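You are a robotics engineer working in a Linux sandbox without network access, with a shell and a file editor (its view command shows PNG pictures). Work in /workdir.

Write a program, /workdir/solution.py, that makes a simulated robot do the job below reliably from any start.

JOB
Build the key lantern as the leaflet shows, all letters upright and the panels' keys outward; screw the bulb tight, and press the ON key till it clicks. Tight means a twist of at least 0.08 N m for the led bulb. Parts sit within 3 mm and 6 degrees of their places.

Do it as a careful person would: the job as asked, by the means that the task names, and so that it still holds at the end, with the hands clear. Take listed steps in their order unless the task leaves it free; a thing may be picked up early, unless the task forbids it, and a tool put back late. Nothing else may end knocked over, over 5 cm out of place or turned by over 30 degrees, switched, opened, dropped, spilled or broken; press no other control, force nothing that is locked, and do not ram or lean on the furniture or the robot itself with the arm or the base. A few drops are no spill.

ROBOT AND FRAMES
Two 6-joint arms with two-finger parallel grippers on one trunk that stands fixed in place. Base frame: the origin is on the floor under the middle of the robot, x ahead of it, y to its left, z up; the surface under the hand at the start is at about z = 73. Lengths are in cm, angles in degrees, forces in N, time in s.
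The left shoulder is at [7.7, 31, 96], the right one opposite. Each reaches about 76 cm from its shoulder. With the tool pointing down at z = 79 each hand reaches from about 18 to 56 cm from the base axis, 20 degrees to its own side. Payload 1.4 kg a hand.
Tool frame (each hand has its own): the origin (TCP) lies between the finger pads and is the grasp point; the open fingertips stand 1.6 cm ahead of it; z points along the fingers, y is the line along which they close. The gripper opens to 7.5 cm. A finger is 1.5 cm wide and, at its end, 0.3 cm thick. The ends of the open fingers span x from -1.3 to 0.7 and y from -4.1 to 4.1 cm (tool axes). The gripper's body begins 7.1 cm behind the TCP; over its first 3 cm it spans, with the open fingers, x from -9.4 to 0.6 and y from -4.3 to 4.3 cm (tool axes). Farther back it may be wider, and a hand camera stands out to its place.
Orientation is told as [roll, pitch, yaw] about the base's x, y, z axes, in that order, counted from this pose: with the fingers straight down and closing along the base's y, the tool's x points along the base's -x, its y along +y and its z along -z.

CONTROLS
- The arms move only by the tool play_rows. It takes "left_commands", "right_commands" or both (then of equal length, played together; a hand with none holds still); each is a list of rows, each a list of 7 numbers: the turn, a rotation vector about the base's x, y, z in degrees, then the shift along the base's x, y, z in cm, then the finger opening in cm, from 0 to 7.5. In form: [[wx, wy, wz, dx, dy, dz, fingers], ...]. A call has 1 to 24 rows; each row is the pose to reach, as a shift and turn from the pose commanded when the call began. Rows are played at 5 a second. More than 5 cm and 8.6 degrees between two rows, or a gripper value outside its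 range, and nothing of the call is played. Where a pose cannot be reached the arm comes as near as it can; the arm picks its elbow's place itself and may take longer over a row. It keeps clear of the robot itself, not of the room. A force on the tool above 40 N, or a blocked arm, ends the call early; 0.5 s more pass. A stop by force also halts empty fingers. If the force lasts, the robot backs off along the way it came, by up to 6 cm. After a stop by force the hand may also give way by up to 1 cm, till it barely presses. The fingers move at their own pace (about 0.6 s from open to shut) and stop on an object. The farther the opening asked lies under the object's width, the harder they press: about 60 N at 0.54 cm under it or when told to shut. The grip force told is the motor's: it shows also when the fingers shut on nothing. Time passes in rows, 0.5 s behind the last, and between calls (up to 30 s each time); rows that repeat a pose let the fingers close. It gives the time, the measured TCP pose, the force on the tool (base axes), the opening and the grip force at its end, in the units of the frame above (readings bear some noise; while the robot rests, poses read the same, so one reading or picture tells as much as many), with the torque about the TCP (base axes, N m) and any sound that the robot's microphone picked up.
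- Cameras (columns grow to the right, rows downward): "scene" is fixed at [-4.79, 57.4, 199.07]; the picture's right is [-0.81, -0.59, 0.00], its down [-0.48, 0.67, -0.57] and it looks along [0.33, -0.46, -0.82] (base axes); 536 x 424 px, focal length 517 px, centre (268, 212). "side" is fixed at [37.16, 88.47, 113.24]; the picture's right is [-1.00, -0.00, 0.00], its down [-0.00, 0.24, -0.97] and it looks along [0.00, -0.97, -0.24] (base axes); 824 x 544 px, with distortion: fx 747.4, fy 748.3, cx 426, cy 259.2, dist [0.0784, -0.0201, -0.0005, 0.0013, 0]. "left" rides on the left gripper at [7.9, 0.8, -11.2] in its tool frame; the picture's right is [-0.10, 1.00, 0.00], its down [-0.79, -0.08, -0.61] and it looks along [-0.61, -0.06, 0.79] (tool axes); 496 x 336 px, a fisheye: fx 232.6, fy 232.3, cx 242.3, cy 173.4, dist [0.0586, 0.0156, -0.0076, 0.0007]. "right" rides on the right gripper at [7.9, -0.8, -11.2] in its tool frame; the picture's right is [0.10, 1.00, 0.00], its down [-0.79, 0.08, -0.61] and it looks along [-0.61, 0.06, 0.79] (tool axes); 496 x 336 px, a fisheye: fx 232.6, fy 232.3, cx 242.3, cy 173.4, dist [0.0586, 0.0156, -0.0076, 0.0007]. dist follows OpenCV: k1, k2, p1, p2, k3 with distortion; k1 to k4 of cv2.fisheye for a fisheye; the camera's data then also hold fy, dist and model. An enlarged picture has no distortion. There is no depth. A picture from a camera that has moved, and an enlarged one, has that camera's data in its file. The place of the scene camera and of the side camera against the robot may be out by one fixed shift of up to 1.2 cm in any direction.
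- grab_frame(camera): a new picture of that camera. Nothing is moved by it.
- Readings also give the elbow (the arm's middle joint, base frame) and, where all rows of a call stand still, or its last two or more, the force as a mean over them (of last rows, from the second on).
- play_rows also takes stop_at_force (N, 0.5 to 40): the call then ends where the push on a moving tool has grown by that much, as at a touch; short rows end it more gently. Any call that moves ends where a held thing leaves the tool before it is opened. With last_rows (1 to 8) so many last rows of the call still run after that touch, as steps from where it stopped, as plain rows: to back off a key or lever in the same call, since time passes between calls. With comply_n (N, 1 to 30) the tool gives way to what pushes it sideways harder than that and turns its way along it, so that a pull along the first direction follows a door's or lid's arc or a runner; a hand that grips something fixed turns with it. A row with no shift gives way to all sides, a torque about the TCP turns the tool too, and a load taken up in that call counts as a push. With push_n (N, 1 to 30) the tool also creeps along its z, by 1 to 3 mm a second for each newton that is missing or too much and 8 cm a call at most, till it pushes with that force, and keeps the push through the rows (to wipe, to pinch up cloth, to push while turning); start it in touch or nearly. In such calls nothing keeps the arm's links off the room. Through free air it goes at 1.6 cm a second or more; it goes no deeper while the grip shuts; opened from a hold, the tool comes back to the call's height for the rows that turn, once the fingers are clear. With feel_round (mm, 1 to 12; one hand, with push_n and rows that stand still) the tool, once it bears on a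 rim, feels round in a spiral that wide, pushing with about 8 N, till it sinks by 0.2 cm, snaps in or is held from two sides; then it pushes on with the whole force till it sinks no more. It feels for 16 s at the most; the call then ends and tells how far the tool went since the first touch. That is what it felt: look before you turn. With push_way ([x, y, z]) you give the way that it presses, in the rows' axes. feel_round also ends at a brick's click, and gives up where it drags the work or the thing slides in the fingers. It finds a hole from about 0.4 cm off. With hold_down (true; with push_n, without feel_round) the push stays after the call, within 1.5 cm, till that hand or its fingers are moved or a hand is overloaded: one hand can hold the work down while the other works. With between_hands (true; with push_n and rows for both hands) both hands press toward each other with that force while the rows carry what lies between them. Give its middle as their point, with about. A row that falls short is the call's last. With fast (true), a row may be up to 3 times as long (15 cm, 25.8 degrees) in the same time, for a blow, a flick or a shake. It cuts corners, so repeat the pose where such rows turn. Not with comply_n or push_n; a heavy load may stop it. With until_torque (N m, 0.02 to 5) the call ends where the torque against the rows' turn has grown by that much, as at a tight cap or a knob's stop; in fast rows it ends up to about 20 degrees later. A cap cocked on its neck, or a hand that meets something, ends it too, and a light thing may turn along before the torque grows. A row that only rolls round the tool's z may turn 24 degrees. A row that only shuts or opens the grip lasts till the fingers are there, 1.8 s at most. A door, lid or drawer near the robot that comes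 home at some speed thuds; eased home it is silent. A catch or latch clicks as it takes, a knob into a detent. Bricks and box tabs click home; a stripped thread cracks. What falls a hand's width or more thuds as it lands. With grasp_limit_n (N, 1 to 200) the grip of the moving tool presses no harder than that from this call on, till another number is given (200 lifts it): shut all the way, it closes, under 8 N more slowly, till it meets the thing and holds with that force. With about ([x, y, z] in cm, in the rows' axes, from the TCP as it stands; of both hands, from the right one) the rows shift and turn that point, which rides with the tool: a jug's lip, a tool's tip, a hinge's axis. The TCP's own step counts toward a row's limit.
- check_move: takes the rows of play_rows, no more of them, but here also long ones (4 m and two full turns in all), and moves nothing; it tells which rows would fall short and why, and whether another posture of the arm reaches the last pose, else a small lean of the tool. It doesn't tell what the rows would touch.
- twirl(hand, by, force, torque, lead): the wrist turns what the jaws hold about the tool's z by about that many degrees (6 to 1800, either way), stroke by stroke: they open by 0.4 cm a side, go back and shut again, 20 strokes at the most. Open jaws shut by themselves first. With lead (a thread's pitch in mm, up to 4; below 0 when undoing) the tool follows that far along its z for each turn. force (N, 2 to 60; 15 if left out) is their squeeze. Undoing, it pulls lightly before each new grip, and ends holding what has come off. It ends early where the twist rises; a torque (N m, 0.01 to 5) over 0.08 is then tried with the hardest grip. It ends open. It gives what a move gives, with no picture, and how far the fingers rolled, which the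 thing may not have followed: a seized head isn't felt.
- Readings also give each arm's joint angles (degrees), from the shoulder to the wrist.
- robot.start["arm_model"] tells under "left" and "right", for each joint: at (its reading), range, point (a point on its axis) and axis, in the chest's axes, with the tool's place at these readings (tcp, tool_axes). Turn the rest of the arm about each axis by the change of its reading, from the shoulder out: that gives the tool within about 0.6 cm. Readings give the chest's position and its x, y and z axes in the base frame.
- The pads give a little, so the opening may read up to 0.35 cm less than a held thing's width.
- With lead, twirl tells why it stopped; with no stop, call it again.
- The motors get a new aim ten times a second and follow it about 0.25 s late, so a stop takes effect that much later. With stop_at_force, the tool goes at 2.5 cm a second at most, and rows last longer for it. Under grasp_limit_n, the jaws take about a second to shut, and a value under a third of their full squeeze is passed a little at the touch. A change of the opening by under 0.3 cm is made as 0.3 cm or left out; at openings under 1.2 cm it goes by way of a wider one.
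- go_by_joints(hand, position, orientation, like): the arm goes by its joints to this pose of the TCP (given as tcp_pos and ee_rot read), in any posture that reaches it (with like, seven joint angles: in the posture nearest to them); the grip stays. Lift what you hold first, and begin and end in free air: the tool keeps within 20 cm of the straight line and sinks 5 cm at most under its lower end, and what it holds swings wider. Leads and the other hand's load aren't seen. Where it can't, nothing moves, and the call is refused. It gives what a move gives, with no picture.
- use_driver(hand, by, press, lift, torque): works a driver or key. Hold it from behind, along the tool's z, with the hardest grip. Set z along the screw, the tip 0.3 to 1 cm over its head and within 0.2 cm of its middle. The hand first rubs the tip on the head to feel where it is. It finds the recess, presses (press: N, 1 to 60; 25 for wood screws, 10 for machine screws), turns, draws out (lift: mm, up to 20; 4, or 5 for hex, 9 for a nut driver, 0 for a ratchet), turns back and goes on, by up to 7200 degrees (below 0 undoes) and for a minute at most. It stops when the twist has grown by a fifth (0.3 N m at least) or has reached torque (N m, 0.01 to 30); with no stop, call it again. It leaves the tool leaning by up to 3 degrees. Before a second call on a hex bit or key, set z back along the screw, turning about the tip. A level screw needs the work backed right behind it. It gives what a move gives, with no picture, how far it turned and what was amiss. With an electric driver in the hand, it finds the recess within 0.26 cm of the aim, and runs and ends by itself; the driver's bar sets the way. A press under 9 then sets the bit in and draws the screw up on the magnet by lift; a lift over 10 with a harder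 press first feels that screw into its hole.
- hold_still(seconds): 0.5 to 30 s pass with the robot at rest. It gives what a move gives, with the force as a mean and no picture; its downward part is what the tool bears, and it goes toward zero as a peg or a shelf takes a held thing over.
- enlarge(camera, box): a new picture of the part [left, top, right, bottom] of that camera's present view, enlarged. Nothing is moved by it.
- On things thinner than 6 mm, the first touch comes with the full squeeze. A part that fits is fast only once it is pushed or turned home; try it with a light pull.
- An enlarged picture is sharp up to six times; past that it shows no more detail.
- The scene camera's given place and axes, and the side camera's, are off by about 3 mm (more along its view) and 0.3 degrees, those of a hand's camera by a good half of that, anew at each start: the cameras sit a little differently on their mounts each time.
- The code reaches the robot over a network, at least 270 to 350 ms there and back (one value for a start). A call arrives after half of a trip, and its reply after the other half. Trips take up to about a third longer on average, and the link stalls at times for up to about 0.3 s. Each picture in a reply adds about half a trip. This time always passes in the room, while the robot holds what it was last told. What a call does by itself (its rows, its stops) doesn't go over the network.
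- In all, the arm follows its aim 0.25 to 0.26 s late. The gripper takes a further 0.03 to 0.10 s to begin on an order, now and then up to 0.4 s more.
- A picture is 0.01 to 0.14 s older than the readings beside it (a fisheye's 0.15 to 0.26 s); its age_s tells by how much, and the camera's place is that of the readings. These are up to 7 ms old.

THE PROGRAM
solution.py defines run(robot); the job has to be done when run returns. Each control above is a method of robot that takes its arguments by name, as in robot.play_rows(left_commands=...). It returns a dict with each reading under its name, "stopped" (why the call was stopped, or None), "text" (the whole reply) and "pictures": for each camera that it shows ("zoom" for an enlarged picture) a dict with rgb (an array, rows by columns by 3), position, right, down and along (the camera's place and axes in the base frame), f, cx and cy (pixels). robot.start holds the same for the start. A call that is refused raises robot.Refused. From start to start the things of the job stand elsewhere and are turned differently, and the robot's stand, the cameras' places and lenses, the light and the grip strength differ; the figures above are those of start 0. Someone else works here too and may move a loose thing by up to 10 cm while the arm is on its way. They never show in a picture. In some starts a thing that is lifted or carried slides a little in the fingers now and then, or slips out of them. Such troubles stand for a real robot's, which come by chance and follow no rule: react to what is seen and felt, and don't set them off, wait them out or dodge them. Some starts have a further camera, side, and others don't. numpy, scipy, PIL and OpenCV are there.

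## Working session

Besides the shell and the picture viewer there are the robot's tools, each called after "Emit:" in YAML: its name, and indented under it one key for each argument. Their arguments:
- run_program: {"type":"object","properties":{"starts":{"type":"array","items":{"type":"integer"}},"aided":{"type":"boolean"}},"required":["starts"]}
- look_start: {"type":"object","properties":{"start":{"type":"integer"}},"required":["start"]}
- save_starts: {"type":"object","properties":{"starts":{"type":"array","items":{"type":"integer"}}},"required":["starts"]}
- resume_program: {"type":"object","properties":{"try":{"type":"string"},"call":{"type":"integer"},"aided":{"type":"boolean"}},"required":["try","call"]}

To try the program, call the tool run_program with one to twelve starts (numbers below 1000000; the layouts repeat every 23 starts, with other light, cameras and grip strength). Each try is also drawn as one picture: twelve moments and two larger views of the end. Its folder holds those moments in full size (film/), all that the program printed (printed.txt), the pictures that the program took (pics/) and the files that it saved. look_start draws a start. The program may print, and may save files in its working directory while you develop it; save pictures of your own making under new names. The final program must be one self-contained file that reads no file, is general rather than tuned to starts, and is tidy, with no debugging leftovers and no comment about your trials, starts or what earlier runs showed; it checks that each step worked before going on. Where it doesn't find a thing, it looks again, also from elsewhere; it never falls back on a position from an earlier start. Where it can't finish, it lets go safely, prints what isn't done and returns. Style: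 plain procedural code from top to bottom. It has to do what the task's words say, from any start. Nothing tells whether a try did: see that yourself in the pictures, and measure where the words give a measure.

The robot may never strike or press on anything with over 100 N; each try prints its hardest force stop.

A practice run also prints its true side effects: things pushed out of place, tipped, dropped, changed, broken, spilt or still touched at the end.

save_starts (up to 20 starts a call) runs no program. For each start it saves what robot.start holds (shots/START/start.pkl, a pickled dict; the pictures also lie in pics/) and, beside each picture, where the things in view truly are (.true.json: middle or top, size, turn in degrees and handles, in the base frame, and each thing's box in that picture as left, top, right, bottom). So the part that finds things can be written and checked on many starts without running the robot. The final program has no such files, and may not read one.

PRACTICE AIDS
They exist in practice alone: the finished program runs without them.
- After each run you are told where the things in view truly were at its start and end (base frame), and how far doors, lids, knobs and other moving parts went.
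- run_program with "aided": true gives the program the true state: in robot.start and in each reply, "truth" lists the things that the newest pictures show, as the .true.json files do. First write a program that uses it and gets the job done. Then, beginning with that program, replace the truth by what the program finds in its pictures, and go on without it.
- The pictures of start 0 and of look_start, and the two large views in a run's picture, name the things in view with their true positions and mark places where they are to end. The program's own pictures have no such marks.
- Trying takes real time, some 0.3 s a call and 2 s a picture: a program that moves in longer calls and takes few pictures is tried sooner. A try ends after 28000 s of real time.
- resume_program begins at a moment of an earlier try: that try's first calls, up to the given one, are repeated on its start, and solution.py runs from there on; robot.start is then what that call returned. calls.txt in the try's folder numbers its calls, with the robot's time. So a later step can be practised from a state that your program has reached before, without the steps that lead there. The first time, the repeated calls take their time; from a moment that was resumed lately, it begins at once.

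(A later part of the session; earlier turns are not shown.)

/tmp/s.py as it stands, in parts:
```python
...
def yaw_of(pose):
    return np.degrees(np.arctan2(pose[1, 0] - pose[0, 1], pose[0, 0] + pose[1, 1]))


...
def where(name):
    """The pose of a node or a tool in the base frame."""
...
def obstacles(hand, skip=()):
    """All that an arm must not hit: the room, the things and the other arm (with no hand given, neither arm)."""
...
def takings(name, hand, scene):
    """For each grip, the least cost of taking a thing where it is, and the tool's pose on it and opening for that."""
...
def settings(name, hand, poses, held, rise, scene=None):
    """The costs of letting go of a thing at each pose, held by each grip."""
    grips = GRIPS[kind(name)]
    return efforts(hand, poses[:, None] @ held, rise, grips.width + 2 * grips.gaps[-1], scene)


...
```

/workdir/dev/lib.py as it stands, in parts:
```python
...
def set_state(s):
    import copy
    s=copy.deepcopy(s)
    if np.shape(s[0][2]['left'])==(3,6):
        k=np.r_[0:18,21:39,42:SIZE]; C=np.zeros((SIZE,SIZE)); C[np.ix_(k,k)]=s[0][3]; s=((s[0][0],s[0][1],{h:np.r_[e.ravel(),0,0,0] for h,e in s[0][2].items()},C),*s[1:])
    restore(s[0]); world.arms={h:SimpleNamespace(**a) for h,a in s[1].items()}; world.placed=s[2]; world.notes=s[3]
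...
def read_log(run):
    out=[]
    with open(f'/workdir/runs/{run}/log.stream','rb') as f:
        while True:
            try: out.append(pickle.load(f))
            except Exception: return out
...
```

```bash
cd /workdir; cat dev/main.py dev/lib.py dev/sum.py dev/build.py; ls dev runs | head -120; df -h /workdir | tail -1
```

```text
import sys,os; sys.path.insert(0,'/workdir/dev')
import lib
from lib import *
import traceback
def run(robot):
    resumed=begin(robot); t=time.process_time()
    try:
        if not resumed: build()
        else:
            if os.path.exists('/workdir/site'): persist(place_plinth,'plinth')
            free_hands() if os.path.exists('/workdir/free') else None; assemble()
    except Trouble as e: print(e)
    except Exception: print(traceback.format_exc()[-400:])
    try:
        for h in HANDS: park(h)
    except Exception: print('no park')
    print('cpu',round(time.process_time()-t),'placed',len(world.placed))
"""Loads the program's parts into this module, with drawing helpers for development."""
import glob as _glob, os, sys, time, pickle, json
from PIL import Image
for _f in sorted(_glob.glob(os.environ.get('SRC','/workdir/src')+'/*.py')): exec(compile(open(_f).read(),_f,'exec'),globals())
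np.set_printoptions(precision=2,suppress=True,linewidth=220)
def overlay(view,names=None,k=1.5):
    im=cv2.resize(view['rgb'],None,fx=k,fy=k,interpolation=cv2.INTER_CUBIC)
    for n in names or things():
        P,D,_=edge_samples(view,n)
        if not len(P): continue
        at,no,_=imaged(view,in_camera(view,n),P,D); off,sure=nearest_edges(view,at,no,3)
        for u,nn,o,s in zip(at,no,off,sure):
            t=nn[::-1]*(1,-1)*1.5
            cv2.line(im,tuple(int(v) for v in ((u-t)*k-.5)*16),tuple(int(v) for v in ((u+t)*k-.5)*16),(0,255,0) if s>.4 and abs(o)<1.5 else (0,80,255),1,cv2.LINE_AA,4)
    return im
def sheet(ims,cols=3,path='/workdir/m.png',labels=None):
    h=max(m.shape[0] for m in ims); w=max(m.shape[1] for m in ims); W=np.zeros((h*((len(ims)+cols-1)//cols),w*min(cols,len(ims)),3),np.uint8)
    for i,m in enumerate(ims):
        W[i//cols*h:i//cols*h+m.shape[0],i%cols*w:i%cols*w+m.shape[1]]=m
        if labels: cv2.putText(W,str(labels[i]),(i%cols*w+3,i//cols*h+14),0,.5,(0,255,255),1,cv2.LINE_AA)
    Image.fromarray(W).save(path)
def remake(v):
    return {**v,'image':cv2.GaussianBlur(8*np.sqrt(v['rgb'].astype(np.float32)+4),(0,0),1.0),'maps':{}}
def slim(v): return {k:x for k,x in v.items() if k not in('image','maps','colours')}
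def state():
    import copy
    arms={h:{k:(v if k!='lens' else {**v,'rgb':np.broadcast_to(np.uint8(0),v['rgb'].shape[:2]+(0,))}) for k,v in vars(a).items()} for h,a in world.arms.items()}
    return copy.deepcopy((snapshot(),arms,world.placed,{k:v for k,v in world.notes.items() if k!='reply'}))
def set_state(s):
    import copy
    s=copy.deepcopy(s)
    if np.shape(s[0][2]['left'])==(3,6):
        k=np.r_[0:18,21:39,42:SIZE]; C=np.zeros((SIZE,SIZE)); C[np.ix_(k,k)]=s[0][3]; s=((s[0][0],s[0][1],{h:np.r_[e.ravel(),0,0,0] for h,e in s[0][2].items()},C),*s[1:])
    restore(s[0]); world.arms={h:SimpleNamespace(**a) for h,a in s[1].items()}; world.placed=s[2]; world.notes=s[3]
TRUE={'plinth':'plinth','post board':'post board','panel board':'panel board','keycap':'keycap','bulb':'bulb','tube':'tube','frame':'frame','roof':'roof'}
def layout_truth(s):
    th=[]
    for s2 in (s%23,s%23+23):
        for f in _glob.glob(f'/workdir/shots/{s2}/pics/*.true.json'):
            for t in json.load(open(f))['things']:
                if not any(u['name']==t['name'] and norm(np.subtract(u['centre'],t['centre']))<2 for u in th): th.append(t)
    return th
MID={'plinth':(0,-1.6,-.5),'post board':(0,0,.6),'panel board':(0,0,1.0),'keycap':(0,0,.68),'frame':(0,0,.6),'roof':(0,0,.85),'tube':(0,0,0),'bulb':(0,0,-1.1),'post':(0,0,5.15),'panel':(0,-.5,5.5)}
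def mid(n): return carry(where(n),[MID.get(n) or MID[n.split()[0]]])[0]
def true_pose(n,t): return shift(*t['centre'])@turn(z=t['yaw'])@shift(*-np.array(MID.get(n) or MID[n.split()[0]]))
LOG=[]
def report(tag,name=None,view=None,info=None):
    """development log: every call of report() is stripped from the final program"""
    r=world.notes.get('reply',{}); LOG.append((f'{tag} {name}',slim(view) if view else None,state(),info,r.get('t'),r.get('truth')))
    with open('log.txt','a') as f: print('%3d c%s t=%.0f'%(len(LOG)-1,world.notes.get('calls'),r.get('t',0)),tag,name or '',np.array(info) if isinstance(info,list) and info and isinstance(info[0],float) else info if info is not None else '',file=f)
    with open('log.stream','ab') as f: pickle.dump(LOG[-1],f)
    LOG[-1]=None
def read_log(run):
    out=[]
    with open(f'/workdir/runs/{run}/log.stream','rb') as f:
        while True:
            try: out.append(pickle.load(f))
            except Exception: return out
class Counted:
    """the robot, counting calls as calls.txt does"""
    def __init__(s,r,n=0): s.__dict__.update(r=r,n=n,start=r.start,Refused=r.Refused)
    def __getattr__(s,k):
        def f(**a):
            s.n+=1; world.notes['calls']=s.n; r=getattr(s.r,k)(**a)
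            with open('texts.txt','a') as o: print(s.n,k,{x:y for x,y in a.items() if 'commands' not in x},[len(y) for x,y in a.items() if 'commands' in x],' | '.join(l for l in r.get('text','').split('\n') if not any(w in l for w in('joint angles','elbow','chest','truth')))[:900],file=o)
            return r
        return f
def begin(robot):
    """wakes up, or takes the state of an earlier run (resume.txt: 'run logindex') when resumed"""
    if robot.start['t']<0.5: wake_up(Counted(robot)); return False
    for line in open('/workdir/resume.txt'):
        run,i=line.split()
        if run.split('start')[1]==os.getcwd().split('start')[1].split('_')[0]: break
    e=read_log(run)[int(i)]; set_state(e[2]); world.notes.setdefault("heard",""); world.notes["red"]=PANELS[1:3]; world.robot=Counted(robot,world.notes['calls']); world.notes['reply']=robot.start
    return True
"""sum.py RUNPREFIX: one block for each start"""
import sys,glob,re
for d in sorted(glob.glob(f'/workdir/runs/{sys.argv[1]}_start*'),key=lambda d:int(d.split('start')[1])):
    L=open(d+'/log.txt').read().splitlines(); s=int(d.split('start')[1])
    c=lambda w:sum(f' {w} ' in l for l in L)
    print(s,f'L{s%23}',*L[-1].split()[:3],'done',c('DONE'),'plans',c('plan'),'hover',c('hover'),'nudged',c('nudged'),'lost',c('lost'),'|',open(d+'/printed.txt').read().strip().splitlines()[-1][:80] if open(d+'/printed.txt').read().strip() else '')
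    T=[l for l in L if 'TROUBLE' in l]
    for l in T[:int(sys.argv[2]) if len(sys.argv)>2 else 4]: print('     ',l.replace('TROUBLE ','')[:110])
"""src/*.py -> solution.py without the development log"""
import ast,glob,re,sys,collections
text='\n\n'.join(open(f).read().strip('\n')+'\n' for f in sorted(glob.glob('/workdir/src/*.py')))
drop=set()
for n in ast.walk(ast.parse(text)):
    if isinstance(n,ast.Expr) and isinstance(n.value,ast.Call) and getattr(n.value.func,'id','') in('report','note'): drop|=set(range(n.lineno,n.end_lineno+1))
    if isinstance(n,ast.FunctionDef) and n.name=='note': drop|=set(range(n.lineno,n.end_lineno+3))
text=''.join(l for i,l in enumerate(text.splitlines(True),1) if i not in drop)
tree=ast.parse(text); open(sys.argv[1] if len(sys.argv)>1 else '/workdir/solution.py','w').write(text)
loads=collections.Counter(n.id for n in ast.walk(tree) if isinstance(n,ast.Name) and isinstance(n.ctx,ast.Load))
for n in tree.body:
    names=[n.name] if isinstance(n,(ast.FunctionDef,ast.ClassDef)) else [m.id for m in ast.walk(n) if isinstance(m,ast.Name) and isinstance(m.ctx,ast.Store)] if isinstance(n,ast.Assign) else []
    for m in names:
        if not loads[m] and m!='run': print('unused',m)
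    if isinstance(n,ast.FunctionDef):
        L={m.id for m in ast.walk(n) if isinstance(m,ast.Name) and isinstance(m.ctx,ast.Load)}
        S={m.id for m in ast.walk(n) if isinstance(m,ast.Name) and isinstance(m.ctx,ast.Store)}|{a.arg for a in n.args.args}|{h.name for h in ast.walk(n) if isinstance(h,ast.ExceptHandler) and h.name}
        if S-L-{'_'}: print('unused in',n.name,S-L-{'_'})
import builtins
known={n.id for n in ast.walk(tree) if isinstance(n,ast.Name) and isinstance(n.ctx,ast.Store)}|{n.name for n in ast.walk(tree) if isinstance(n,(ast.FunctionDef,ast.ClassDef,ast.ExceptHandler))}|{n.arg for n in ast.walk(tree) if isinstance(n,ast.arg)}|{(a.asname or a.name) for n in ast.walk(tree) if isinstance(n,(ast.Import,ast.ImportFrom)) for a in n.names}|set(dir(builtins))
print('undefined',set(loads)-known,'lines',text.count('\n'),'long',sum(len(l)>130 for l in text.splitlines()))
dev:
018_start0.pkl
018_start23.pkl
__pycache__
a1.py
a2.py
a3.py
a4.py
a5.py
a6.py
a7.py
a8.py
a9.py
armerr.pkl
b1.py
b2.py
b3.py
build.py
c1.py
cols.pkl
dims.py
e1.py
ex.py
f1.py
f2.py
feas.py
feas2.py
feas3.py
ins.py
kin.py
l.sh
lib.py
main.py
mont.py
p1.py
p2.py
p3.py
p4.py
p5.py
q1.py
q2.py
q3.py
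q4.py
q5.py
r1.py
r2.py
s1.py
s2.py
sub.py
sum.py
t.py
top.py
v.py
vis0.py
w.py

runs:
003_start8
004_start0
005_start0
006_start0
007_start0
008_start0
008_start7
009_start0
010_start0
011_start0
011_start23
012_start0
012_start23
013_start0
014_start0
014_start1
014_start2
015_start0
015_start1
015_start2
016_start1
017_start0
018_start0
018_start23
019_start47
019_start48
019_start50
019_start51
019_start52
019_start56
019_start59
019_start60
019_start61
019_start62
019_start64
019_start68
020_start47
020_start48
020_start51
020_start53
020_start60
021_start1
021_start13
021_start14
021_start15
021_start19
021_start2
021_start22
021_start3
021_start5
021_start6
021_start7
022_start0
022_start3
022_start5
023_start0
024_start0
025_start0
026_start3
027_start3
028_start3
029_start1
029_start2
/dev/vda        252G  5.9G   76G   8% /
```

View /workdir/start0/pics/000_scene.png

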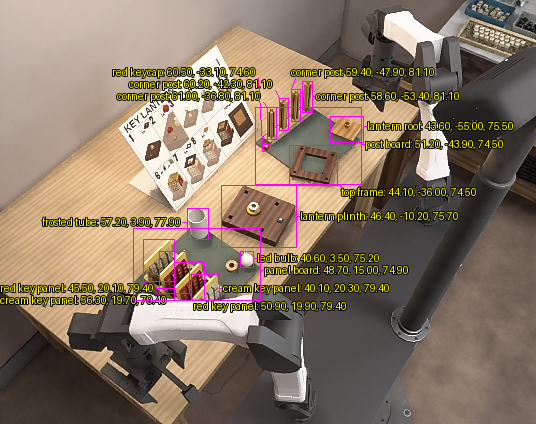

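```bash
cd /workdir; cat dev/p1.py dev/r2.py dev/w.py dev/t.py dev/l.sh dev/ins.py; python3 dev/sum.py 032 3
```

```text
from lib import *
import lib
lib.report=lambda *a:None
def offline(s,seed=0):
    """a world from a layout's truth, without a robot"""
    rs=np.random.default_rng(seed+s); th=layout_truth(s); g=lambda n:[t for t in th if n in t['name']]
    world.poses.clear(); world.parents.clear(); world.covariance=np.zeros((SIZE,SIZE)); world.notes.clear(); world.notes.update(taken=set(),unseen=[]); world.placed={}
    for h in HANDS:
        world.errors[h]=np.zeros(21); world.errors[h]=rs.multivariate_normal(np.zeros(21),first_doubt(h))
        world.arms[h]=SimpleNamespace(read=np.zeros(6),side=np.zeros(6),width=7.5); world.arms[h].read=station(h,24,50,12,100); assume(CAMERAS[h],h,shift(7.9,.8,-11.2)@turn(y=-37.6)@turn(z=90),.1,.1)
    for n in TRUE:
        if not g(n):
            t=g('cream')[0]; ts=g('key panel'); c=np.mean([t['centre'] for t in ts],0); P=shift(c[0],c[1],73.9)@turn(z=t['yaw'])@shift(5,.65); assume(n,None,P,.1,.1); continue
        t=g(n)[0]; own=np.array(MID[n]); a=t['yaw']
        P=shift(*t['centre'])@turn(z=a if t['tilt']<1 else rs.uniform(0,360))@turn(x=t['tilt'])@(QUARTERS[rs.integers(4)] if n=='keycap' and t['tilt']>1 else np.eye(4))@shift(*-own)
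        assume(n,None,P,.1,.1)
        if n in('bulb','tube','keycap','roof','frame'):
            world.poses[n][2,3]+=max(0,73-carry(P,skin(SHAPES[n]['bounds']))[:,2].min()-(.4 if n=='bulb' else 0))
    B={b:where(b) for b in SUPPORTS[1:]}; fill_racks(); [assume(b,None,P,.1,.1) for b,P in B.items()]; assume('leaflet',None,shift(max(66,g('plinth')[0]['centre'][0]+19),-5,73)@turn(z=-87)@turn(x=-27),1,1)
if __name__=='__main__':
  print({k:len(g.poses) for k,g in GRIPS.items()})
  for s in range(23):
    offline(s); line=''
    for n in ('plinth','keycap','bulb','tube',*POSTS,*PANELS,'frame','roof'):
        t=time.time(); c=both_efforts(n,where(n)[None],RISES[kind(n)][0],obstacles(None,[n]))[0]
        line+=' %s %s'%(n[:2]+n[-1]*(n!=kind(n)),'/'.join('%2.0f'%min(x,99) for x in c.min(1)))
    print('%2d'%s,line)
from lib import *
import lib
lib.report=lambda *a:None
np.set_printoptions(precision=0)
def table(tag,scene):
    held=GRIPS['panel'].poses; out=np.full((4,4),np.inf)
    for h in ('left',):
        st=np.array([takings(n,h,obstacles(None,[n]))[0] if world.parents[n]!='plinth' else np.full(len(held),np.inf) for n in PANELS])
        en=settings('panel 1',h,where('plinth')@SEATS['panel'],held,13.2,scene)
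        out=np.minimum(out,(st[:,None]+en).min(-1))
    print(tag,'take',st.min(1),'set',en.min(1),'pair',*out)
for s in (115,116,117,121,122,123,124,125):
    L=read_log(f'032_start{s}')
    i=[k for k,e in enumerate(L) if e[0].startswith('DONE post 4')][0]; j=[k for k,e in enumerate(L) if e[0].startswith('site')][-1]
    set_state(L[j][2]); site=L[j][3]; P=shift(site[0],site[1],76.2)@turn(z=site[2]); world.poses['plinth']=P
    print(s,np.array(site),world.errors['left'][:6]); table(' site ',None)
    set_state(L[i][2]); print(' now',where('plinth')[:2,3],round(yaw_of(where('plinth'))),world.errors['left'][:6]); table(' free ',None); table(' scene',obstacles(None,PANELS))
from lib import *
# usage: w.py RUNPREFIX COLS SCALE start:idx ...
ims=[];lab=[];C={}
for a in sys.argv[4:]:
    s,ii=a.split(':'); r=f'{sys.argv[1]}_start{s}'; L=C.setdefault(r,None) or read_log(r); C[r]=L
    for i in ii.split(','):
        n,v,st=L[int(i)][:3]; set_state(st); k=float(sys.argv[3])
        ims.append(overlay(remake(v),k=k) if not os.environ.get('RAW') else cv2.resize(v['rgb'],None,fx=k,fy=k,interpolation=cv2.INTER_AREA)); lab.append(f'{s}:{i} {n}')
sheet(ims,int(sys.argv[2]),labels=lab)
import sys,re
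# t.py RUN from to hand : compact call texts
run,a,b=sys.argv[1],int(sys.argv[2]),int(sys.argv[3]); h=sys.argv[4] if len(sys.argv)>4 else None
for l in open(f'/workdir/runs/{run}/texts.txt'):
    n=int(l.split()[0])
    if a<=n<=b:
        parts=l.strip().split(' | ')
        if 'enlarge' in parts[0] or 'grab_frame' in parts[0]: print(n,'pic'); continue
        o={'left':'right_','right':'left_'}.get(h,'zzz')
        print(' '.join(p.replace(f'{h}_','') for p in parts if not p.startswith(o)).replace('play_rows ','').replace(', ',' ').replace('gripper_width','w').replace('grip_force','gf').replace('tcp_pos','p').replace('ee_rot','r')[:260])
#!/bin/bash
# l.sh RUN [from] [to]: the log without routine lines
awk -v a=${2:-0} -v b=${3:-99999} '$1>=a && $1<=b' /workdir/runs/$1/log.txt | grep -v -E ' wide |refit .*\[ *(0\.[6-9][0-9]*|1\.) +1\. |hover|closed|sunk|onward' | sed 's/  */ /g' | cut -c1-130
"""ins.py RUNPREFIX KIND: hover -> landed for each attempt"""
import sys,glob,re
for d in sorted(glob.glob(f'/workdir/runs/{sys.argv[1]}_start*'),key=lambda d:int(d.split('start')[1])):
    out='';last=None
    for l in open(d+'/log.txt'):
        m=re.match(r' *(\d+) c\d+ t=\d+ (plan|hover|landed|seen|nudged|sunk|left|pecked) ('+sys.argv[2]+r'[ 1-4]*?) (.*)',l)
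        if not m: continue
        if m[2]=='plan': out+=f"\n{d.split('start')[1]}:{m[1]} {m[4].replace(', False','').replace(chr(39),'')}"; continue
        v=[float(x) for x in m[4].split('[')[1].strip('] ').split()]
        out+={'hover':' H(%.2f %.2f %.1f)'%tuple(v[:3]),'landed':' L(%.2f %.2f %.1f)'%tuple(v[:3]),'seen':'','nudged':' n%.1f'%v[2],'pecked':' p%.1f'%v[2],'sunk':' s%.1f'%v[2] if v[2]<2 else '','left':' => %.2f %.2f %.2f'%tuple(v[:3])}[m[2]]
    print(out.strip().replace(' 0.',' .').replace('(0.','(.').replace('-0.','-.')[:int(sys.argv[3]) if len(sys.argv)>3 else 900]) if out else 0
115 L0 311 c527 t=936 done 9 plans 10 hover 16 nudged 23 lost 0 | cpu 76 placed 8
      141 c206 t=349 bulb the bulb does not go into its place
      299 c513 t=909 panel 2 no way to bring the panel 2 to its place
      301 c517 t=921 panel 2 no way to bring the panel 2 to its place
116 L1 567 c1184 t=2385 done 11 plans 12 hover 13 nudged 10 lost 0 | cpu 179 placed 10
      320 c619 t=1195 panel 4 cannot find the panel 4
      361 c713 t=1390 panel 4 cannot find the panel 4
      402 c807 t=1587 panel 4 cannot find the panel 4
117 L2 451 c992 t=2058 done 8 plans 12 hover 7 nudged 0 lost 0 | cpu 159 placed 7
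       44 c87 t=174 keycap no way to bring the keycap to its place
      205 c425 t=858 panel 1 the left arm was stopped: stopped in row 5 (left hand): the held thing left the tool; t
      246 c521 t=1050 panel 1 cannot find the panel 1
119 L4 65 c124 t=252 done 1 plans 1 hover 0 nudged 0 lost 0 | cpu 45 placed 0
       59 c124 t=252 keycap the right hand finds no place for the keycap
       60 c124 t=252 keycap the right hand finds no place for the keycap
       61 c124 t=252 keycap the right hand finds no place for the keycap
120 L5 143 c300 t=631 done 3 plans 4 hover 2 nudged 0 lost 0 | cpu 81 placed 2
      123 c271 t=564 tube the left arm cannot reach
      125 c274 t=569 tube no way to bring the tube to its place
      127 c276 t=575 tube no way to bring the tube to its place
121 L6 181 c355 t=660 done 8 plans 7 hover 7 nudged 2 lost 0 | cpu 60 placed 7
      169 c340 t=630 panel 1 no way to bring the panel 1 to its place
      171 c345 t=643 panel 1 no way to bring the panel 1 to its place
      173 c347 t=647 panel 1 no way to bring the panel 1 to its place
122 L7 269 c457 t=802 done 8 plans 8 hover 14 nudged 22 lost 0 | cpu 67 placed 7
      263 c457 t=802 panel 1 the panel 1 does not go into its place
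      264 c457 t=802 panel 1 the left hand finds no place for the panel 1
      265 c457 t=802 panel 1 the left hand finds no place for the panel 1
123 L8 235 c455 t=836 done 10 plans 11 hover 9 nudged 1 lost 0 | cpu 74 placed 9
       62 c116 t=207 bulb no way to bring the bulb to its place
       64 c119 t=216 bulb no way to bring the bulb to its place
       66 c121 t=220 bulb no way to bring the bulb to its place
124 L9 236 c455 t=856 done 9 plans 9 hover 8 nudged 0 lost 0 | cpu 77 placed 8
      224 c441 t=829 panel 2 no way to bring the panel 2 to its place
      226 c445 t=840 panel 2 no way to bring the panel 2 to its place
      228 c447 t=843 panel 2 no way to bring the panel 2 to its place
125 L10 296 c543 t=981 done 14 plans 14 hover 15 nudged 4 lost 0 | cpu 78 placed 13
       36 c66 t=125 plinth the plinth is not as it was
```

```bash
cd /workdir/dev; cat > r3.py <<'E'
from lib import *
import lib
lib.report=lambda *a:None
G=GRIPS['panel'].poses
sg=np.degrees(np.arctan2(-G[:,0,2],-G[:,2,2])).round().astype(int)  # lean of the hand's body toward the panel's +x
spin=(G[:,1,1]<0).astype(int)
T=sorted(set(sg))[::2]
def row(c): return ' | '.join(' '.join('%3.0f'%c[(sg==t)&(spin==s)].min() if np.isfinite(c[(sg==t)&(spin==s)].min(initial=np.inf)) else '  .' for t in T if ((sg==t)&(spin==s)).any()) for s in (0,1))
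print('       ',' | '.join(' '.join('%3d'%t for t in T if ((sg==t)&(spin==s)).any()) for s in (0,1)))
for s in (115,121,124,125):
    L=read_log(f'032_start{s}')
    i=[k for k,e in enumerate(L) if e[0].startswith('DONE post 4')][0]
    set_state(L[i][2]); print(s,'plinth',where('plinth')[:2,3],round(yaw_of(where('plinth'))),'rack',where('panel 1')[:2,3],round(yaw_of(where('panel 1'))),world.errors['left'][:6])
    for n in PANELS: print(n,row(takings(n,'left',obstacles(None,[n]))[0]))
    for h in HANDS:
      for k,c in enumerate(settings('panel 1',h,where('plinth')@SEATS['panel'],G,13.2,obstacles(None,PANELS))): print(h[0],'seat',k,row(c)[1:] if 0 else row(c))
E
python3 r3.py; cd ..; ls runs/032_start125; cat runs/032_start125/printed.txt | head
```

```text
        -65 -55 -45 -35 -25 -15  -5   5  15  25 | -25 -15  -5   5  15  25  35  45  55  65
115 plinth [42.66 -7.97] -8 rack [41.09 20.51] -92 [-0.11 -0.3   0.31  1.23 -0.33  0.15]
panel 1  16  11   9   7   6   4   3   3   5   7 |   6   5   4   5   9  16  37   .   .   .
panel 2  16  11   9   7   6   5   3   4   6   9 |   6   5   4   4   8  13  25  56   .   .
panel 3  15  11   9   8   7   6   5   6   9  16 |   6   5   4   5   7  12  23  46   .   .
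panel 4  24  19  18  20  23  25  27  30  35  45 |  14  16  19  23  28  33  38  51   .   .
l seat 0  20  12  20   .   .   .   .   .   .   . |   .   .   .   .   .   .   .   .   .   .
l seat 1   .   .   .   .   .   .   .   .   .   . |   .   .   .   .   .   .   .   .  27  22
l seat 2   .   .   .   .   .   .   .   .   .   . |   .   .   .   .   .  14   7   8  10  19
l seat 3  20  10   8   9  19   .   .   .   .   . |   .   .   .   .   .   .   .   .   .   .
r seat 0  20  11   8   7   6   6  17   .   .   . |   .   .   .   .   .   .   .   .   .   .
r seat 1  21  11   8   8  11  34   .   .   .   . |   .  59   .   .   .   .   .   .   .   .
r seat 2   .   .   .   .   .   .   .   .   .   . |   .   .   .   .  19   7   7   8  10  20
r seat 3   .   .   .   .   .   .   .   .   .   . |   .   .   .  17   7   6   7   8  10  20
121 plinth [42.32 -3.18] 79 rack [44.16 27.56] -90 [ 0.37  0.3  -0.22 -0.71 -0.85  0.86]
panel 1  40  19  11   8   6   4   3   3   5   7 |   6   4   3   3   5   8  12  25  52   .
panel 2  38  17  11   8   7   5   4   4   6   8 |   7   5   4   4   6   8  11  19  43   .
panel 3  35  24  16  12  10   9   9  10  13  21 |  10   8   8   9  11  16  26  33  41  63
panel 4  47  42  40  39  39  40  40  42  48  61 |  40  37  37  39  41  44  51  64   .   .
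l seat 0   .   .   .   .   .   .   .   .   .   . |   .   .   .   .   .   .   .   .  25  22
l seat 1   .   .   .   .   .   .   .   .   .   . |   .   .   .   .  30   7   7   8  10  19
l seat 2  20  11   9   9  16   .   .   .   .   . |  56  47   .   .   .   .   .   .   .   .
l seat 3  21  11   8  13   .   .   .   .   .   . |   .   .   .   .   .   .   .   .   .   .
r seat 0  21  11   8   8  12   .   .   .   .   . |   .   .   .   .   .   .   .   .   .   .
r seat 1   .   .   .   .   .   .   .   .   .   . |   .   .   .   .   .  17   9   8  10  20
r seat 2   .   .   .   .   .   .   .   .   .   . |   .   .   .  32   9   6   7   8  11  21
r seat 3  22  11   8   7   6  10  30   .   .   . |   .   .   .   .   .   .   .   .   .   .
124 plinth [ 33.54 -12.23] -21 rack [32.54 15.  ] -95 [-0.13  0.06  0.15  3.94 -1.33  1.21]
panel 1  13  10   9   7   5   4   3   3   4   7 |   6   5   6  12  30   .   .   .   .   .
panel 2  13  10   9   7   5   4   3   3   5   7 |   6   5   5   9  19  43   .   .   .   .
panel 3  13  10   9   7   6   4   3   3   5   9 |   6   5   5   7  14  28  68   .   .   .
panel 4  13  10   9   7   6   4   3   4   8  16 |   6   5   5   6  11  21  44   .   .   .
l seat 0  19  10  10  25   .   .   .   .   .   . |   .   .   .   .   .   .   .   .   .   .
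l seat 1   .   .   .   .   .   .   .   .   .   . |   .   .   .   .   .   .   .  33  14  20
l seat 2   .   .   .   .   .   .   .   .   .   . |   .   .   .   .  23   7   7   8  10  19
l seat 3  20  11   8   7   9  31   .   .   .   . |   .   .   .   .   .   .   .   .   .   .
r seat 0  21  11   8   7   6   6   9  19   .   . |  47  43  57   .   .   .   .   .   .   .
r seat 1  20  11   8   7   6   7  13  38   .   . |   .   .   .   .   .   .   .   .   .   .
r seat 2   .   .   .   .   .   .  35  23  22  31 |   .   .  35  16   9   7   7   8  10  21
r seat 3   .   .   .   .   .   .   .   .   .   . |   .   .  24   8   5   6   7   9  14  37
125 plinth [36.64 -1.24] -1 rack [43.04 26.  ] -98 [ 0.42  0.03  0.24  2.2   1.72 -1.06]
panel 1   .  44  18  10   7   5   3   3   4   6 |   6   4   3   3   5   7   9  15  35  57
panel 2  60  35  16  10   7   5   3   3   5   6 |   6   5   3   3   5   6   9  13  26  47
panel 3  48  32  17  11   8   6   5   5   6   8 |   9   7   5   5   6   8  10  13  23  43
panel 4  57  42  38  35  33  31  30  29  30  33 |  37  33  30  30  31  32  33  36  38  44
l seat 0  20  10   8   8  11  42   .   .   .   . |   .   .   .   .   .   .   .   .   .   .
l seat 1   .   .   .   .   .   .   .   .   .   . |   .   .   .   .  39  11   8   8  11  20
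l seat 2   .   .   .   .   .   .   .   .   .   . |   .   .   .  23   8   6   7   8  10  20
l seat 3  20  11   8   7   6   8  23   .   .   . |   .   .   .   .   .   .   .   .   .   .
r seat 0  20  10   8   7   7  14   .   .   .   . |   .   .   .   .   .   .   .   .   .   .
r seat 1  21  11   9  10  25   .   .   .   .   . |   .   .   .   .   .   .   .   .   .   .
r seat 2   .   .   .   .   .   .   .   .   .   . |   .   .   .   .   .  18   9   8  10  20
r seat 3   .   .   .   .   .   .   .   .   .   . |   .   .   .   .  15   8   7   8  10  20
calls.txt
film
film.png
log.stream
log.txt
pics
printed.txt
solution.py
texts.txt
cpu 78 placed 13
```

```bash
cd /workdir; python3 dev/ins.py 032 panel 1500; cat runs/032_start125/calls.txt | tail -3
```

```text
115:265 1 (right, 18, 45) H(-.13 -.12 12.7) L(-.23 -.19 10.2) s1.1 s0.1 => -.83 -.07 .53
115:282 1 (right, 12, 28) H(-.05 -.06 12.9) L(-.03 -.14 10.4) s1.4 s0.1 => .04 -.03 .04
116:174 1 (left, 25, 15) H(-.18 .29 12.5) L(-.21 .18 10.2) s1.8 s0.2 => .03 .03 .11
116:191 2 (left, 41, 30) H(-.04 .28 12.6) L(-.06 .42 10.0) s0.9 s-.0 => -.03 .01 .02
116:208 3 (left, 16, 30) H(.10 .20 12.7) L(.07 .16 12.3) n12.1 n12.1 n11.6 H(.11 -.01 12.8) L(-.08 .18 11.6) n10.6 s-.1 => -.05 -.03 -.03
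116:241 4 (left, 60, 60) H(-.40 .36 12.4) L(.14 .34 11.3) n11.3 n11.2 n11.2 H(-.24 .51 12.2) L(.16 .38 11.2) n10.8 n10.8 s-.1
117:201 1 (left, 12, 25)
122:179 1 (left, 47, 20) H(.03 .18 12.5) L(.41 .14 12.3) n12.5 n12.7 n12.6 H(-.04 .19 12.7) L(.41 .14 12.5) n12.7 n12.6 n12.6 H(.03 .20 12.6) L(.47 .17 12.6) n12.6 n12.6 n12.6 H(-.13 .22 12.7) L(.40 .14 12.6) n12.6 n12.6 n12.5 H(-.01 .22 12.7) L(.32 .13 12.5) n12.5 n12.6 n12.6 H(.04 .12 12.7) L(.39 .16 12.5) n12.6 n12.5 n12.5
123:189 1 (left, 30, 30) H(.02 .11 12.8) L(-.08 .23 10.4) s0.1 => -.03 .05 .05
123:206 2 (left, 15, 30) H(.13 .08 12.6) L(-.10 .40 10.4) s1.9 s0.1 => .01 .05 .09
124:205 1 (right, 13, 25) H(.06 .06 12.8) L(-.05 .00 10.6) s0.1 => .08 .01 .05
125:186 1 (left, 18, 30) H(.01 .03 12.8) L(-.08 .06 10.4) s1.8 s0.1 => .02 .02 .06
125:203 2 (left, 13, 20) H(.17 -.01 12.9) L(-.06 .14 10.5) s1.6 s0.0 => -.00 -.02 -.03
125:220 3 (left, 18, 30) H(.31 -.22 13.4) L(.01 -.05 11.2) n11.2 n11.4 n11.2 H(-.07 .00 12.7) L(-.05 -.02 10.5) s1.8 s0.0 => -.01 -.03 -.01
125:250 4 (left, 39, 26) H(.06 -.03 12.8) L(-.08 .05 10.4) s1.1 s0.1 => -.07 -.02 .06
542 980.7 s play_rows
543 981.0 s enlarge
544 985.9 s play_rows
```

View /workdir/runs/032_start125/film.png

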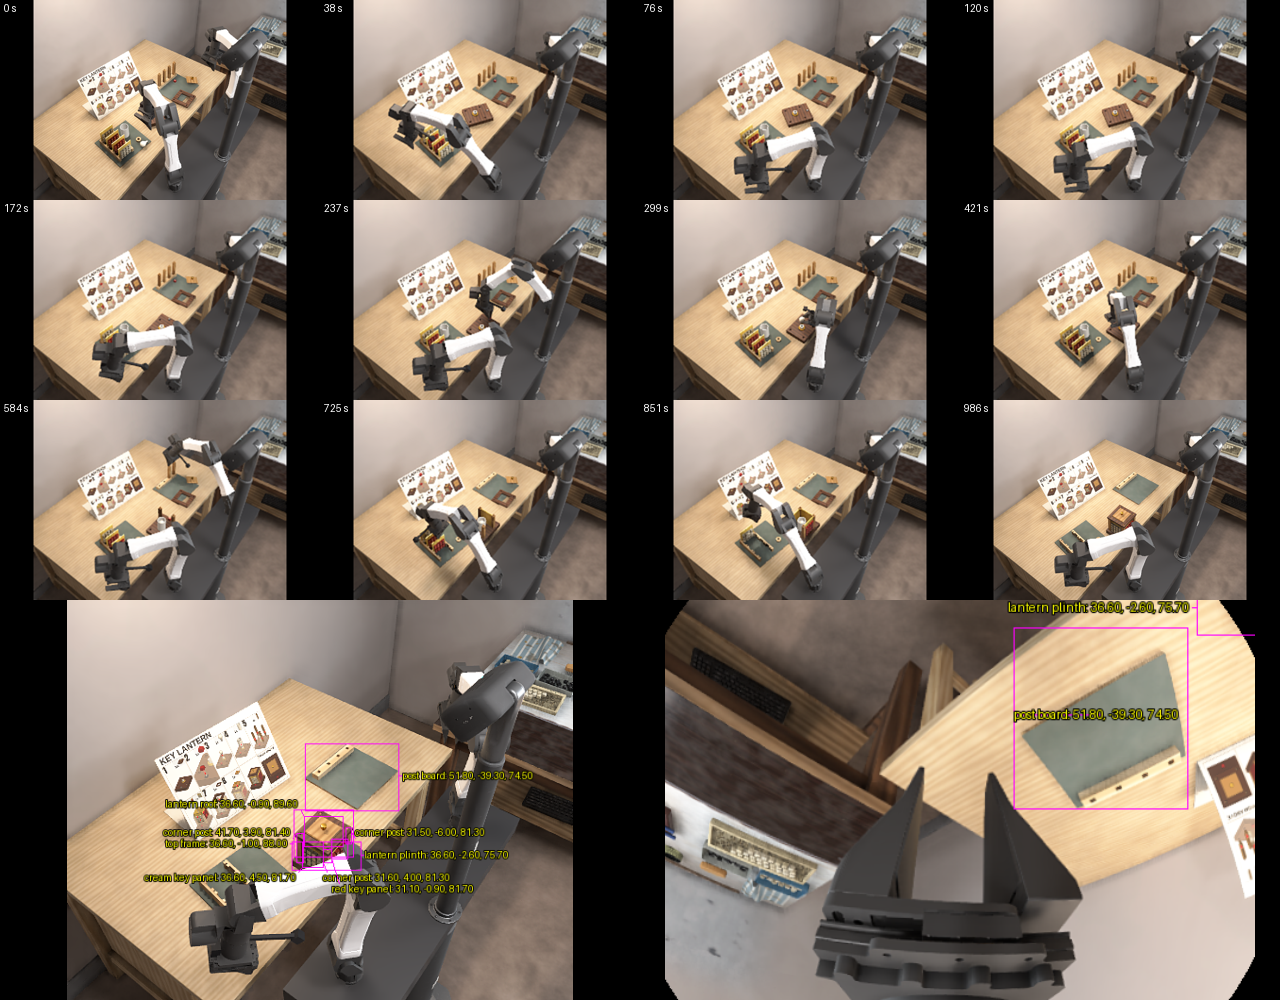

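```bash
cd /workdir; for a in "119 36 62" "120 108 143" "123 52 80" "117 40 62" "115 62 165" "125 30 45"; do set -- $a; echo "== $1"; dev/l.sh 032_start$1 $2 $3 | grep -v -E 'seen|nudged' | head -28; done
```

```text
== 119
 36 c72 t=149 identify bulb [0.86 7.41 7.41 1. ]
 37 c74 t=155 identify tube [ 0.9 23.89 23.89 1. ]
 38 c77 t=164 identify frame [ 0.78 40.6 40.6 0.94]
 39 c79 t=167 identify roof [ 0.88 38.02 38.02 1. ]
 40 c83 t=175 posts [[0, 24, -12, 0], [0, 0, -24, -6], [12, 12, 0, 0], [19, 0, 0, -11]]
 41 c87 t=181 rack panel 1 [25.47 0.05 0.45]
 42 c88 t=181 rack panel 2 [41.17 0.91 1.08]
 43 c89 t=181 rack panel 3 [43.14 1.01 0.56]
 44 c90 t=181 rack panel 4 [22.49 0.11 0.07]
 45 c90 t=181 SURVEYED 
 46 c90 t=181 site [ 35.69 4.95 91.93 192.68 833.53]
 52 c113 t=227 identify plinth [ 0.79 64.59 42.01 1. ]
 53 c113 t=227 DONE plinth 
 54 c113 t=227 plan keycap ('right', 79, 20, False)
 55 c118 t=243 refit keycap [ 0.77 12. 3.5 3.55 4.29]
 58 c124 t=252 refit keycap [ 0.79 12. 2.32 3.06 4.24]
 59 c124 t=252 TROUBLE keycap the right hand finds no place for the keycap
 60 c124 t=252 TROUBLE keycap the right hand finds no place for the keycap
 61 c124 t=252 TROUBLE keycap the right hand finds no place for the keycap
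 62 c124 t=252 TROUBLE keycap the right hand finds no place for the keycap
== 120
109 c225 t=450 stroke bulb [ -0.05 176.1 0.05 0. ]
111 c232 t=468 stroke bulb [ -0.2 176.01 0.02 0. ]
112 c235 t=475 refit bulb [0.84 4. 5.37 5.47 5.17]
113 c239 t=487 stroke bulb [ -0.34 176.06 0.03 0. ]
114 c242 t=494 refit bulb [ 0.85 12. 4.58 4.87 5.01]
115 c247 t=506 stroke bulb [ -0.49 176.02 0.04 0. ]
117 c255 t=526 stroke bulb [ -0.62 175.69 0.08 0. ]
119 c264 t=544 stroke bulb [-0.75 27.3 inf inf]
120 c267 t=549 DONE bulb 
121 c267 t=549 plan tube ('left', 128, 37, True)
122 c271 t=564 refit tube [ 0.94 12. -0.69 0.08 16.14]
123 c271 t=564 TROUBLE tube the left arm cannot reach
124 c274 t=569 identify tube [ 0.8 17.91 17.91 1. ]
125 c274 t=569 TROUBLE tube no way to bring the tube to its place
126 c276 t=575 identify tube [ 0.84 20.56 20.56 1. ]
127 c276 t=575 TROUBLE tube no way to bring the tube to its place
128 c278 t=580 identify tube [ 0.65 10.46 10.46 1. ]
129 c280 t=585 identify tube [ 0.82 19.73 19.73 1. ]
130 c280 t=585 TROUBLE tube no way to bring the tube to its place
131 c282 t=591 identify tube [ 0.94 17.64 17.64 1. ]
132 c282 t=591 TROUBLE tube no way to bring the tube to its place
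133 c284 t=597 identify tube [ 0.69 12.41 12.41 1. ]
134 c286 t=602 identify tube [ 0.84 20.83 20.83 1. ]
135 c286 t=602 TROUBLE tube no way to bring the tube to its place
136 c288 t=607 identify tube [0.6 7.56 7.56 1. ]
137 c290 t=611 identify tube [ 0.83 20.21 20.21 1. ]
138 c290 t=611 plan tube ('left', 166, 35, True)
142 c300 t=631 refit tube [ 0.89 12. -1.79 -0.91 18.31]
== 123
 52 c101 t=181 left keycap [ 0.02 0.08 0.04 -0.09 -0.05 1.04]
 53 c101 t=181 press ('right', 50, 5)
 54 c104 t=187 refit keycap [0.81 4. 8.62 8.75 8.45]
 57 c111 t=198 pressed (12, False, [-0.4, 0.7, 9.8], None)
 58 c112 t=202 pressed (18, True, [1.6, 0.6, 12.4], None)
 60 c116 t=207 pressed keycap [-0.1 -0.01 0.13 -1.31 1.97 1.65]
 61 c116 t=207 DONE keycap 
 62 c116 t=207 TROUBLE bulb no way to bring the bulb to its place
 63 c119 t=216 identify bulb [0.78 5.91 5.91 1. ]
 64 c119 t=216 TROUBLE bulb no way to bring the bulb to its place
 65 c121 t=220 identify bulb [0.77 6.16 6.16 1. ]
 66 c121 t=220 TROUBLE bulb no way to bring the bulb to its place
 67 c123 t=223 identify bulb [0.76 5.97 5.97 1. ]
 68 c123 t=223 plan bulb ('left', 235, 6, True)
 75 c143 t=259 identify bulb [0.86 7.27 7.27 1. ]
 76 c143 t=259 left bulb [ 10.09 1.96 -3.5 -22.39 74.63 -18.68]
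 77 c143 t=259 plan bulb ('right', 128, 33, True)
 79 c152 t=279 refit bulb [0.74 4. 4.98 5.08 4.92]
== 117
 40 c76 t=148 refit plinth [ 0.85 4. 25.12 37.17 31.97]
 42 c87 t=174 identify plinth [ 0.73 46.13 44.23 1. ]
 43 c87 t=174 DONE plinth 
 44 c87 t=174 TROUBLE keycap no way to bring the keycap to its place
 45 c91 t=185 identify keycap [0.8 7.28 0.03 1. ]
 46 c91 t=185 plan keycap ('right', 226, 11, True)
 47 c94 t=196 refit keycap [0.73 4. 4.91 4.96 4.78]
 52 c105 t=217 refit keycap [0.69 4. 2.6 2.99 2.92]
 53 c115 t=240 identify keycap [0.75 7.08 0.2 1. ]
 54 c115 t=240 left keycap [ 11.62 5.67 -2.02 -118.05 -24.92 -111.22]
 55 c115 t=240 plan keycap ('right', 136, 24, True)
 56 c119 t=256 refit keycap [0.75 4. 5.01 5.46 5.16]
 59 c127 t=267 refit keycap [ 0.47 12. -3.82 -3.31 -0.06]
 61 c130 t=280 refit keycap [ 0.86 12. 0.54 2. 4.41]
 62 c137 t=292 identify keycap [0.81 6.99 1.77 1. ]
== 115
 66 c129 t=229 landed bulb [-0.05 0.06 0.31 -0.07 -0.04 0.16]
 79 c144 t=252 landed bulb [ 0.09 0.09 0.27 -0.13 -0.22 0.16]
 92 c157 t=272 landed bulb [ 0.06 0.06 0.32 -0.1 -0.45 -0.14]
105 c169 t=291 landed bulb [ 0.14 -0.08 0.32 -0.33 -0.28 -0.1 ]
118 c185 t=316 landed bulb [ 0.12 0.01 0.29 -0.24 -0.24 0.01]
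131 c199 t=337 landed bulb [ 0.14 0.11 0.29 -0.12 -0.27 0.13]
141 c206 t=349 TROUBLE bulb the bulb does not go into its place
144 c219 t=378 identify bulb [0.88 7.82 7.82 1. ]
145 c221 t=382 identify bulb [0.87 7.51 7.51 1. ]
146 c221 t=382 plan bulb ('right', 25, 30, False)
155 c245 t=422 landed bulb [-0. -0.01 -0.04 0.51 -0.17 -0.56]
158 c250 t=429 left bulb [ 0.05 0.04 0. 0.49 -0.16 -0.54]
160 c259 t=448 stroke bulb [ 0.03 175.77 0.05 0. ]
162 c267 t=468 stroke bulb [ -0.08 175.63 0.05 0. ]
164 c275 t=487 stroke bulb [ -0.21 175.52 0. 0. ]
165 c278 t=494 refit bulb [0.85 4. 5.3 5.74 4.75]
== 125
 30 c60 t=110 rack panel 2 [53.1 0.94 0.38]
 31 c61 t=110 rack panel 3 [38.15 1.04 0.36]
 32 c62 t=110 rack panel 4 [21.63 0.05 0.54]
 33 c62 t=110 SURVEYED 
 34 c62 t=110 site [ 41. -1.24 9.1 233.73 819.23]
 35 c66 t=125 refit plinth [ 0.11 1. -48.15 -50.71 -49.9 ]
 36 c66 t=125 TROUBLE plinth the plinth is not as it was
 37 c69 t=129 identify plinth [ 0.82 49.82 21.27 1. ]
 38 c69 t=129 site [ 36.2 -1.43 -1.04 211.47 499.6 ]
 39 c73 t=144 refit plinth [ 0.88 12. 41.22 41.81 48.53]
 43 c83 t=156 refit plinth [ 0.51 12. -16.17 -0.34 4.89]
 44 c93 t=177 identify plinth [ 0.86 77.18 54.47 1. ]
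 45 c93 t=177 DONE plinth 
```

```bash
cd /workdir; sed -n 56,80p runs/032_start115/log.txt | cut -c1-120; sed -n 146,158p runs/032_start115/log.txt | cut -c1-120; cd dev; python3 w.py 032 3 0.85 115:62,64,67,150,151,153
```

```text
 55 c108 t=190 pressed keycap [-0.08 -0.04  0.03 -1.75  0.24 -0.46]
 56 c108 t=190 DONE keycap 
 57 c108 t=190 plan bulb ('left', 40, 30, False)
 58 c112 t=202 refit bulb [0.95 1.   5.97 5.57 5.23]
 59 c115 t=205 refit bulb [0.93 1.   5.56 5.09 4.78]
 60 c117 t=209 closed bulb [ 3.32 -0.15 -0.11 -0.01 -0.03 -0.27  0.  ]
 61 c119 t=211 refit bulb [0.85 1.   3.3  2.88 2.8 ]
 62 c119 t=211 onward bulb (17, 18, 14)
 63 c121 t=218 refit bulb [0.87 1.   3.49 3.41 3.18]
 64 c125 t=222 refit bulb [0.87 1.   3.39 3.01 2.71]
 65 c128 t=227 hover bulb [ 0.1  -0.02  1.08 -0.11 -0.08  0.13]
 66 c129 t=229 landed bulb [-0.05  0.06  0.31 -0.07 -0.04  0.16]
 67 c130 t=229 refit bulb [0.89 1.   3.66 3.17 2.59]
 68 c130 t=229 seen bulb [ 0.   -0.01  0.41 -0.65  0.19  0.06]
 69 c131 t=233 nudged bulb [-0.06 -0.03  0.39 -0.22  0.16 -0.09]
 70 c132 t=233 refit bulb [0.87 1.   3.49 3.12 2.84]
 71 c132 t=233 seen bulb [-0.   -0.06  0.4  -0.48  0.24 -0.08]
 72 c133 t=236 nudged bulb [-0.02 -0.12  0.39 -0.53  0.19 -0.16]
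 73 c134 t=236 refit bulb [0.89 1.   3.59 3.11 2.81]
 74 c134 t=236 seen bulb [-0.01 -0.12  0.39 -0.65  0.23 -0.19]
 75 c135 t=240 nudged bulb [ 0.04 -0.08  0.44 -0.71  0.42  0.25]
 76 c137 t=241 refit bulb [0.89 1.   3.59 3.23 2.98]
 77 c141 t=246 refit bulb [0.8  1.   2.92 2.78 2.53]
 78 c143 t=249 hover bulb [ 0.02  0.05  0.96 -0.01 -0.11  0.05]
 79 c144 t=252 landed bulb [ 0.09  0.09  0.27 -0.13 -0.22  0.16]
145 c221 t=382 identify bulb [0.87 7.51 7.51 1.  ]
146 c221 t=382 plan bulb ('right', 25, 30, False)
147 c224 t=388 refit bulb [0.92 1.   5.12 4.9  4.61]
148 c228 t=393 refit bulb [0.91 1.   4.98 4.53 4.26]
149 c232 t=400 closed bulb [ 3.28  0.06  0.01  0.05  0.02 -0.1   0.03]
150 c234 t=402 refit bulb [0.84 1.   2.97 2.66 2.48]
151 c234 t=402 onward bulb (3, 18, 9)
152 c237 t=410 refit bulb [0.91 1.   3.52 3.3  3.06]
153 c241 t=415 refit bulb [0.85 1.   2.99 1.71 1.64]
154 c244 t=420 hover bulb [ 0.11  0.05  0.94  0.11 -0.08 -0.04]
155 c245 t=422 landed bulb [-0.   -0.01 -0.04  0.51 -0.17 -0.56]
156 c246 t=424 sunk bulb [-0.02  0.03  0.01  0.66 -0.26 -0.63]
157 c250 t=429 refit bulb [0.97 1.   5.64 5.12 4.8 ]Traceback (most recent call last):
  File "/workdir/dev/w.py", line 8, in <module>
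    ims.append(overlay(remake(v),k=k) if not os.environ.get('RAW') else cv2.resize(v['rgb'],None,fx=k,fy=k,interpolation=cv2.INTER_AREA)); lab.append(f'{s}:{i} {n}')
                       ~~~~~~^^^
  File "/workdir/dev/lib.py", line 23, in remake
    return {**v,'image':cv2.GaussianBlur(8*np.sqrt(v['rgb'].astype(np.float32)+4),(0,0),1.0),'maps':{}}
           ^^^^^^^^^^^^^^^^^^^^^^^^^^^^^^^^^^^^^^^^^^^^^^^^^^^^^^^^^^^^^^^^^^^^^^^^^^^^^^^^^^^^^^^^^^^^
TypeError: 'NoneType' object is not a mapping
```

```bash
cd /workdir/dev; python3 w.py 032 3 0.85 115:61,64,67,150,153,157
```

```text
(no output)
```

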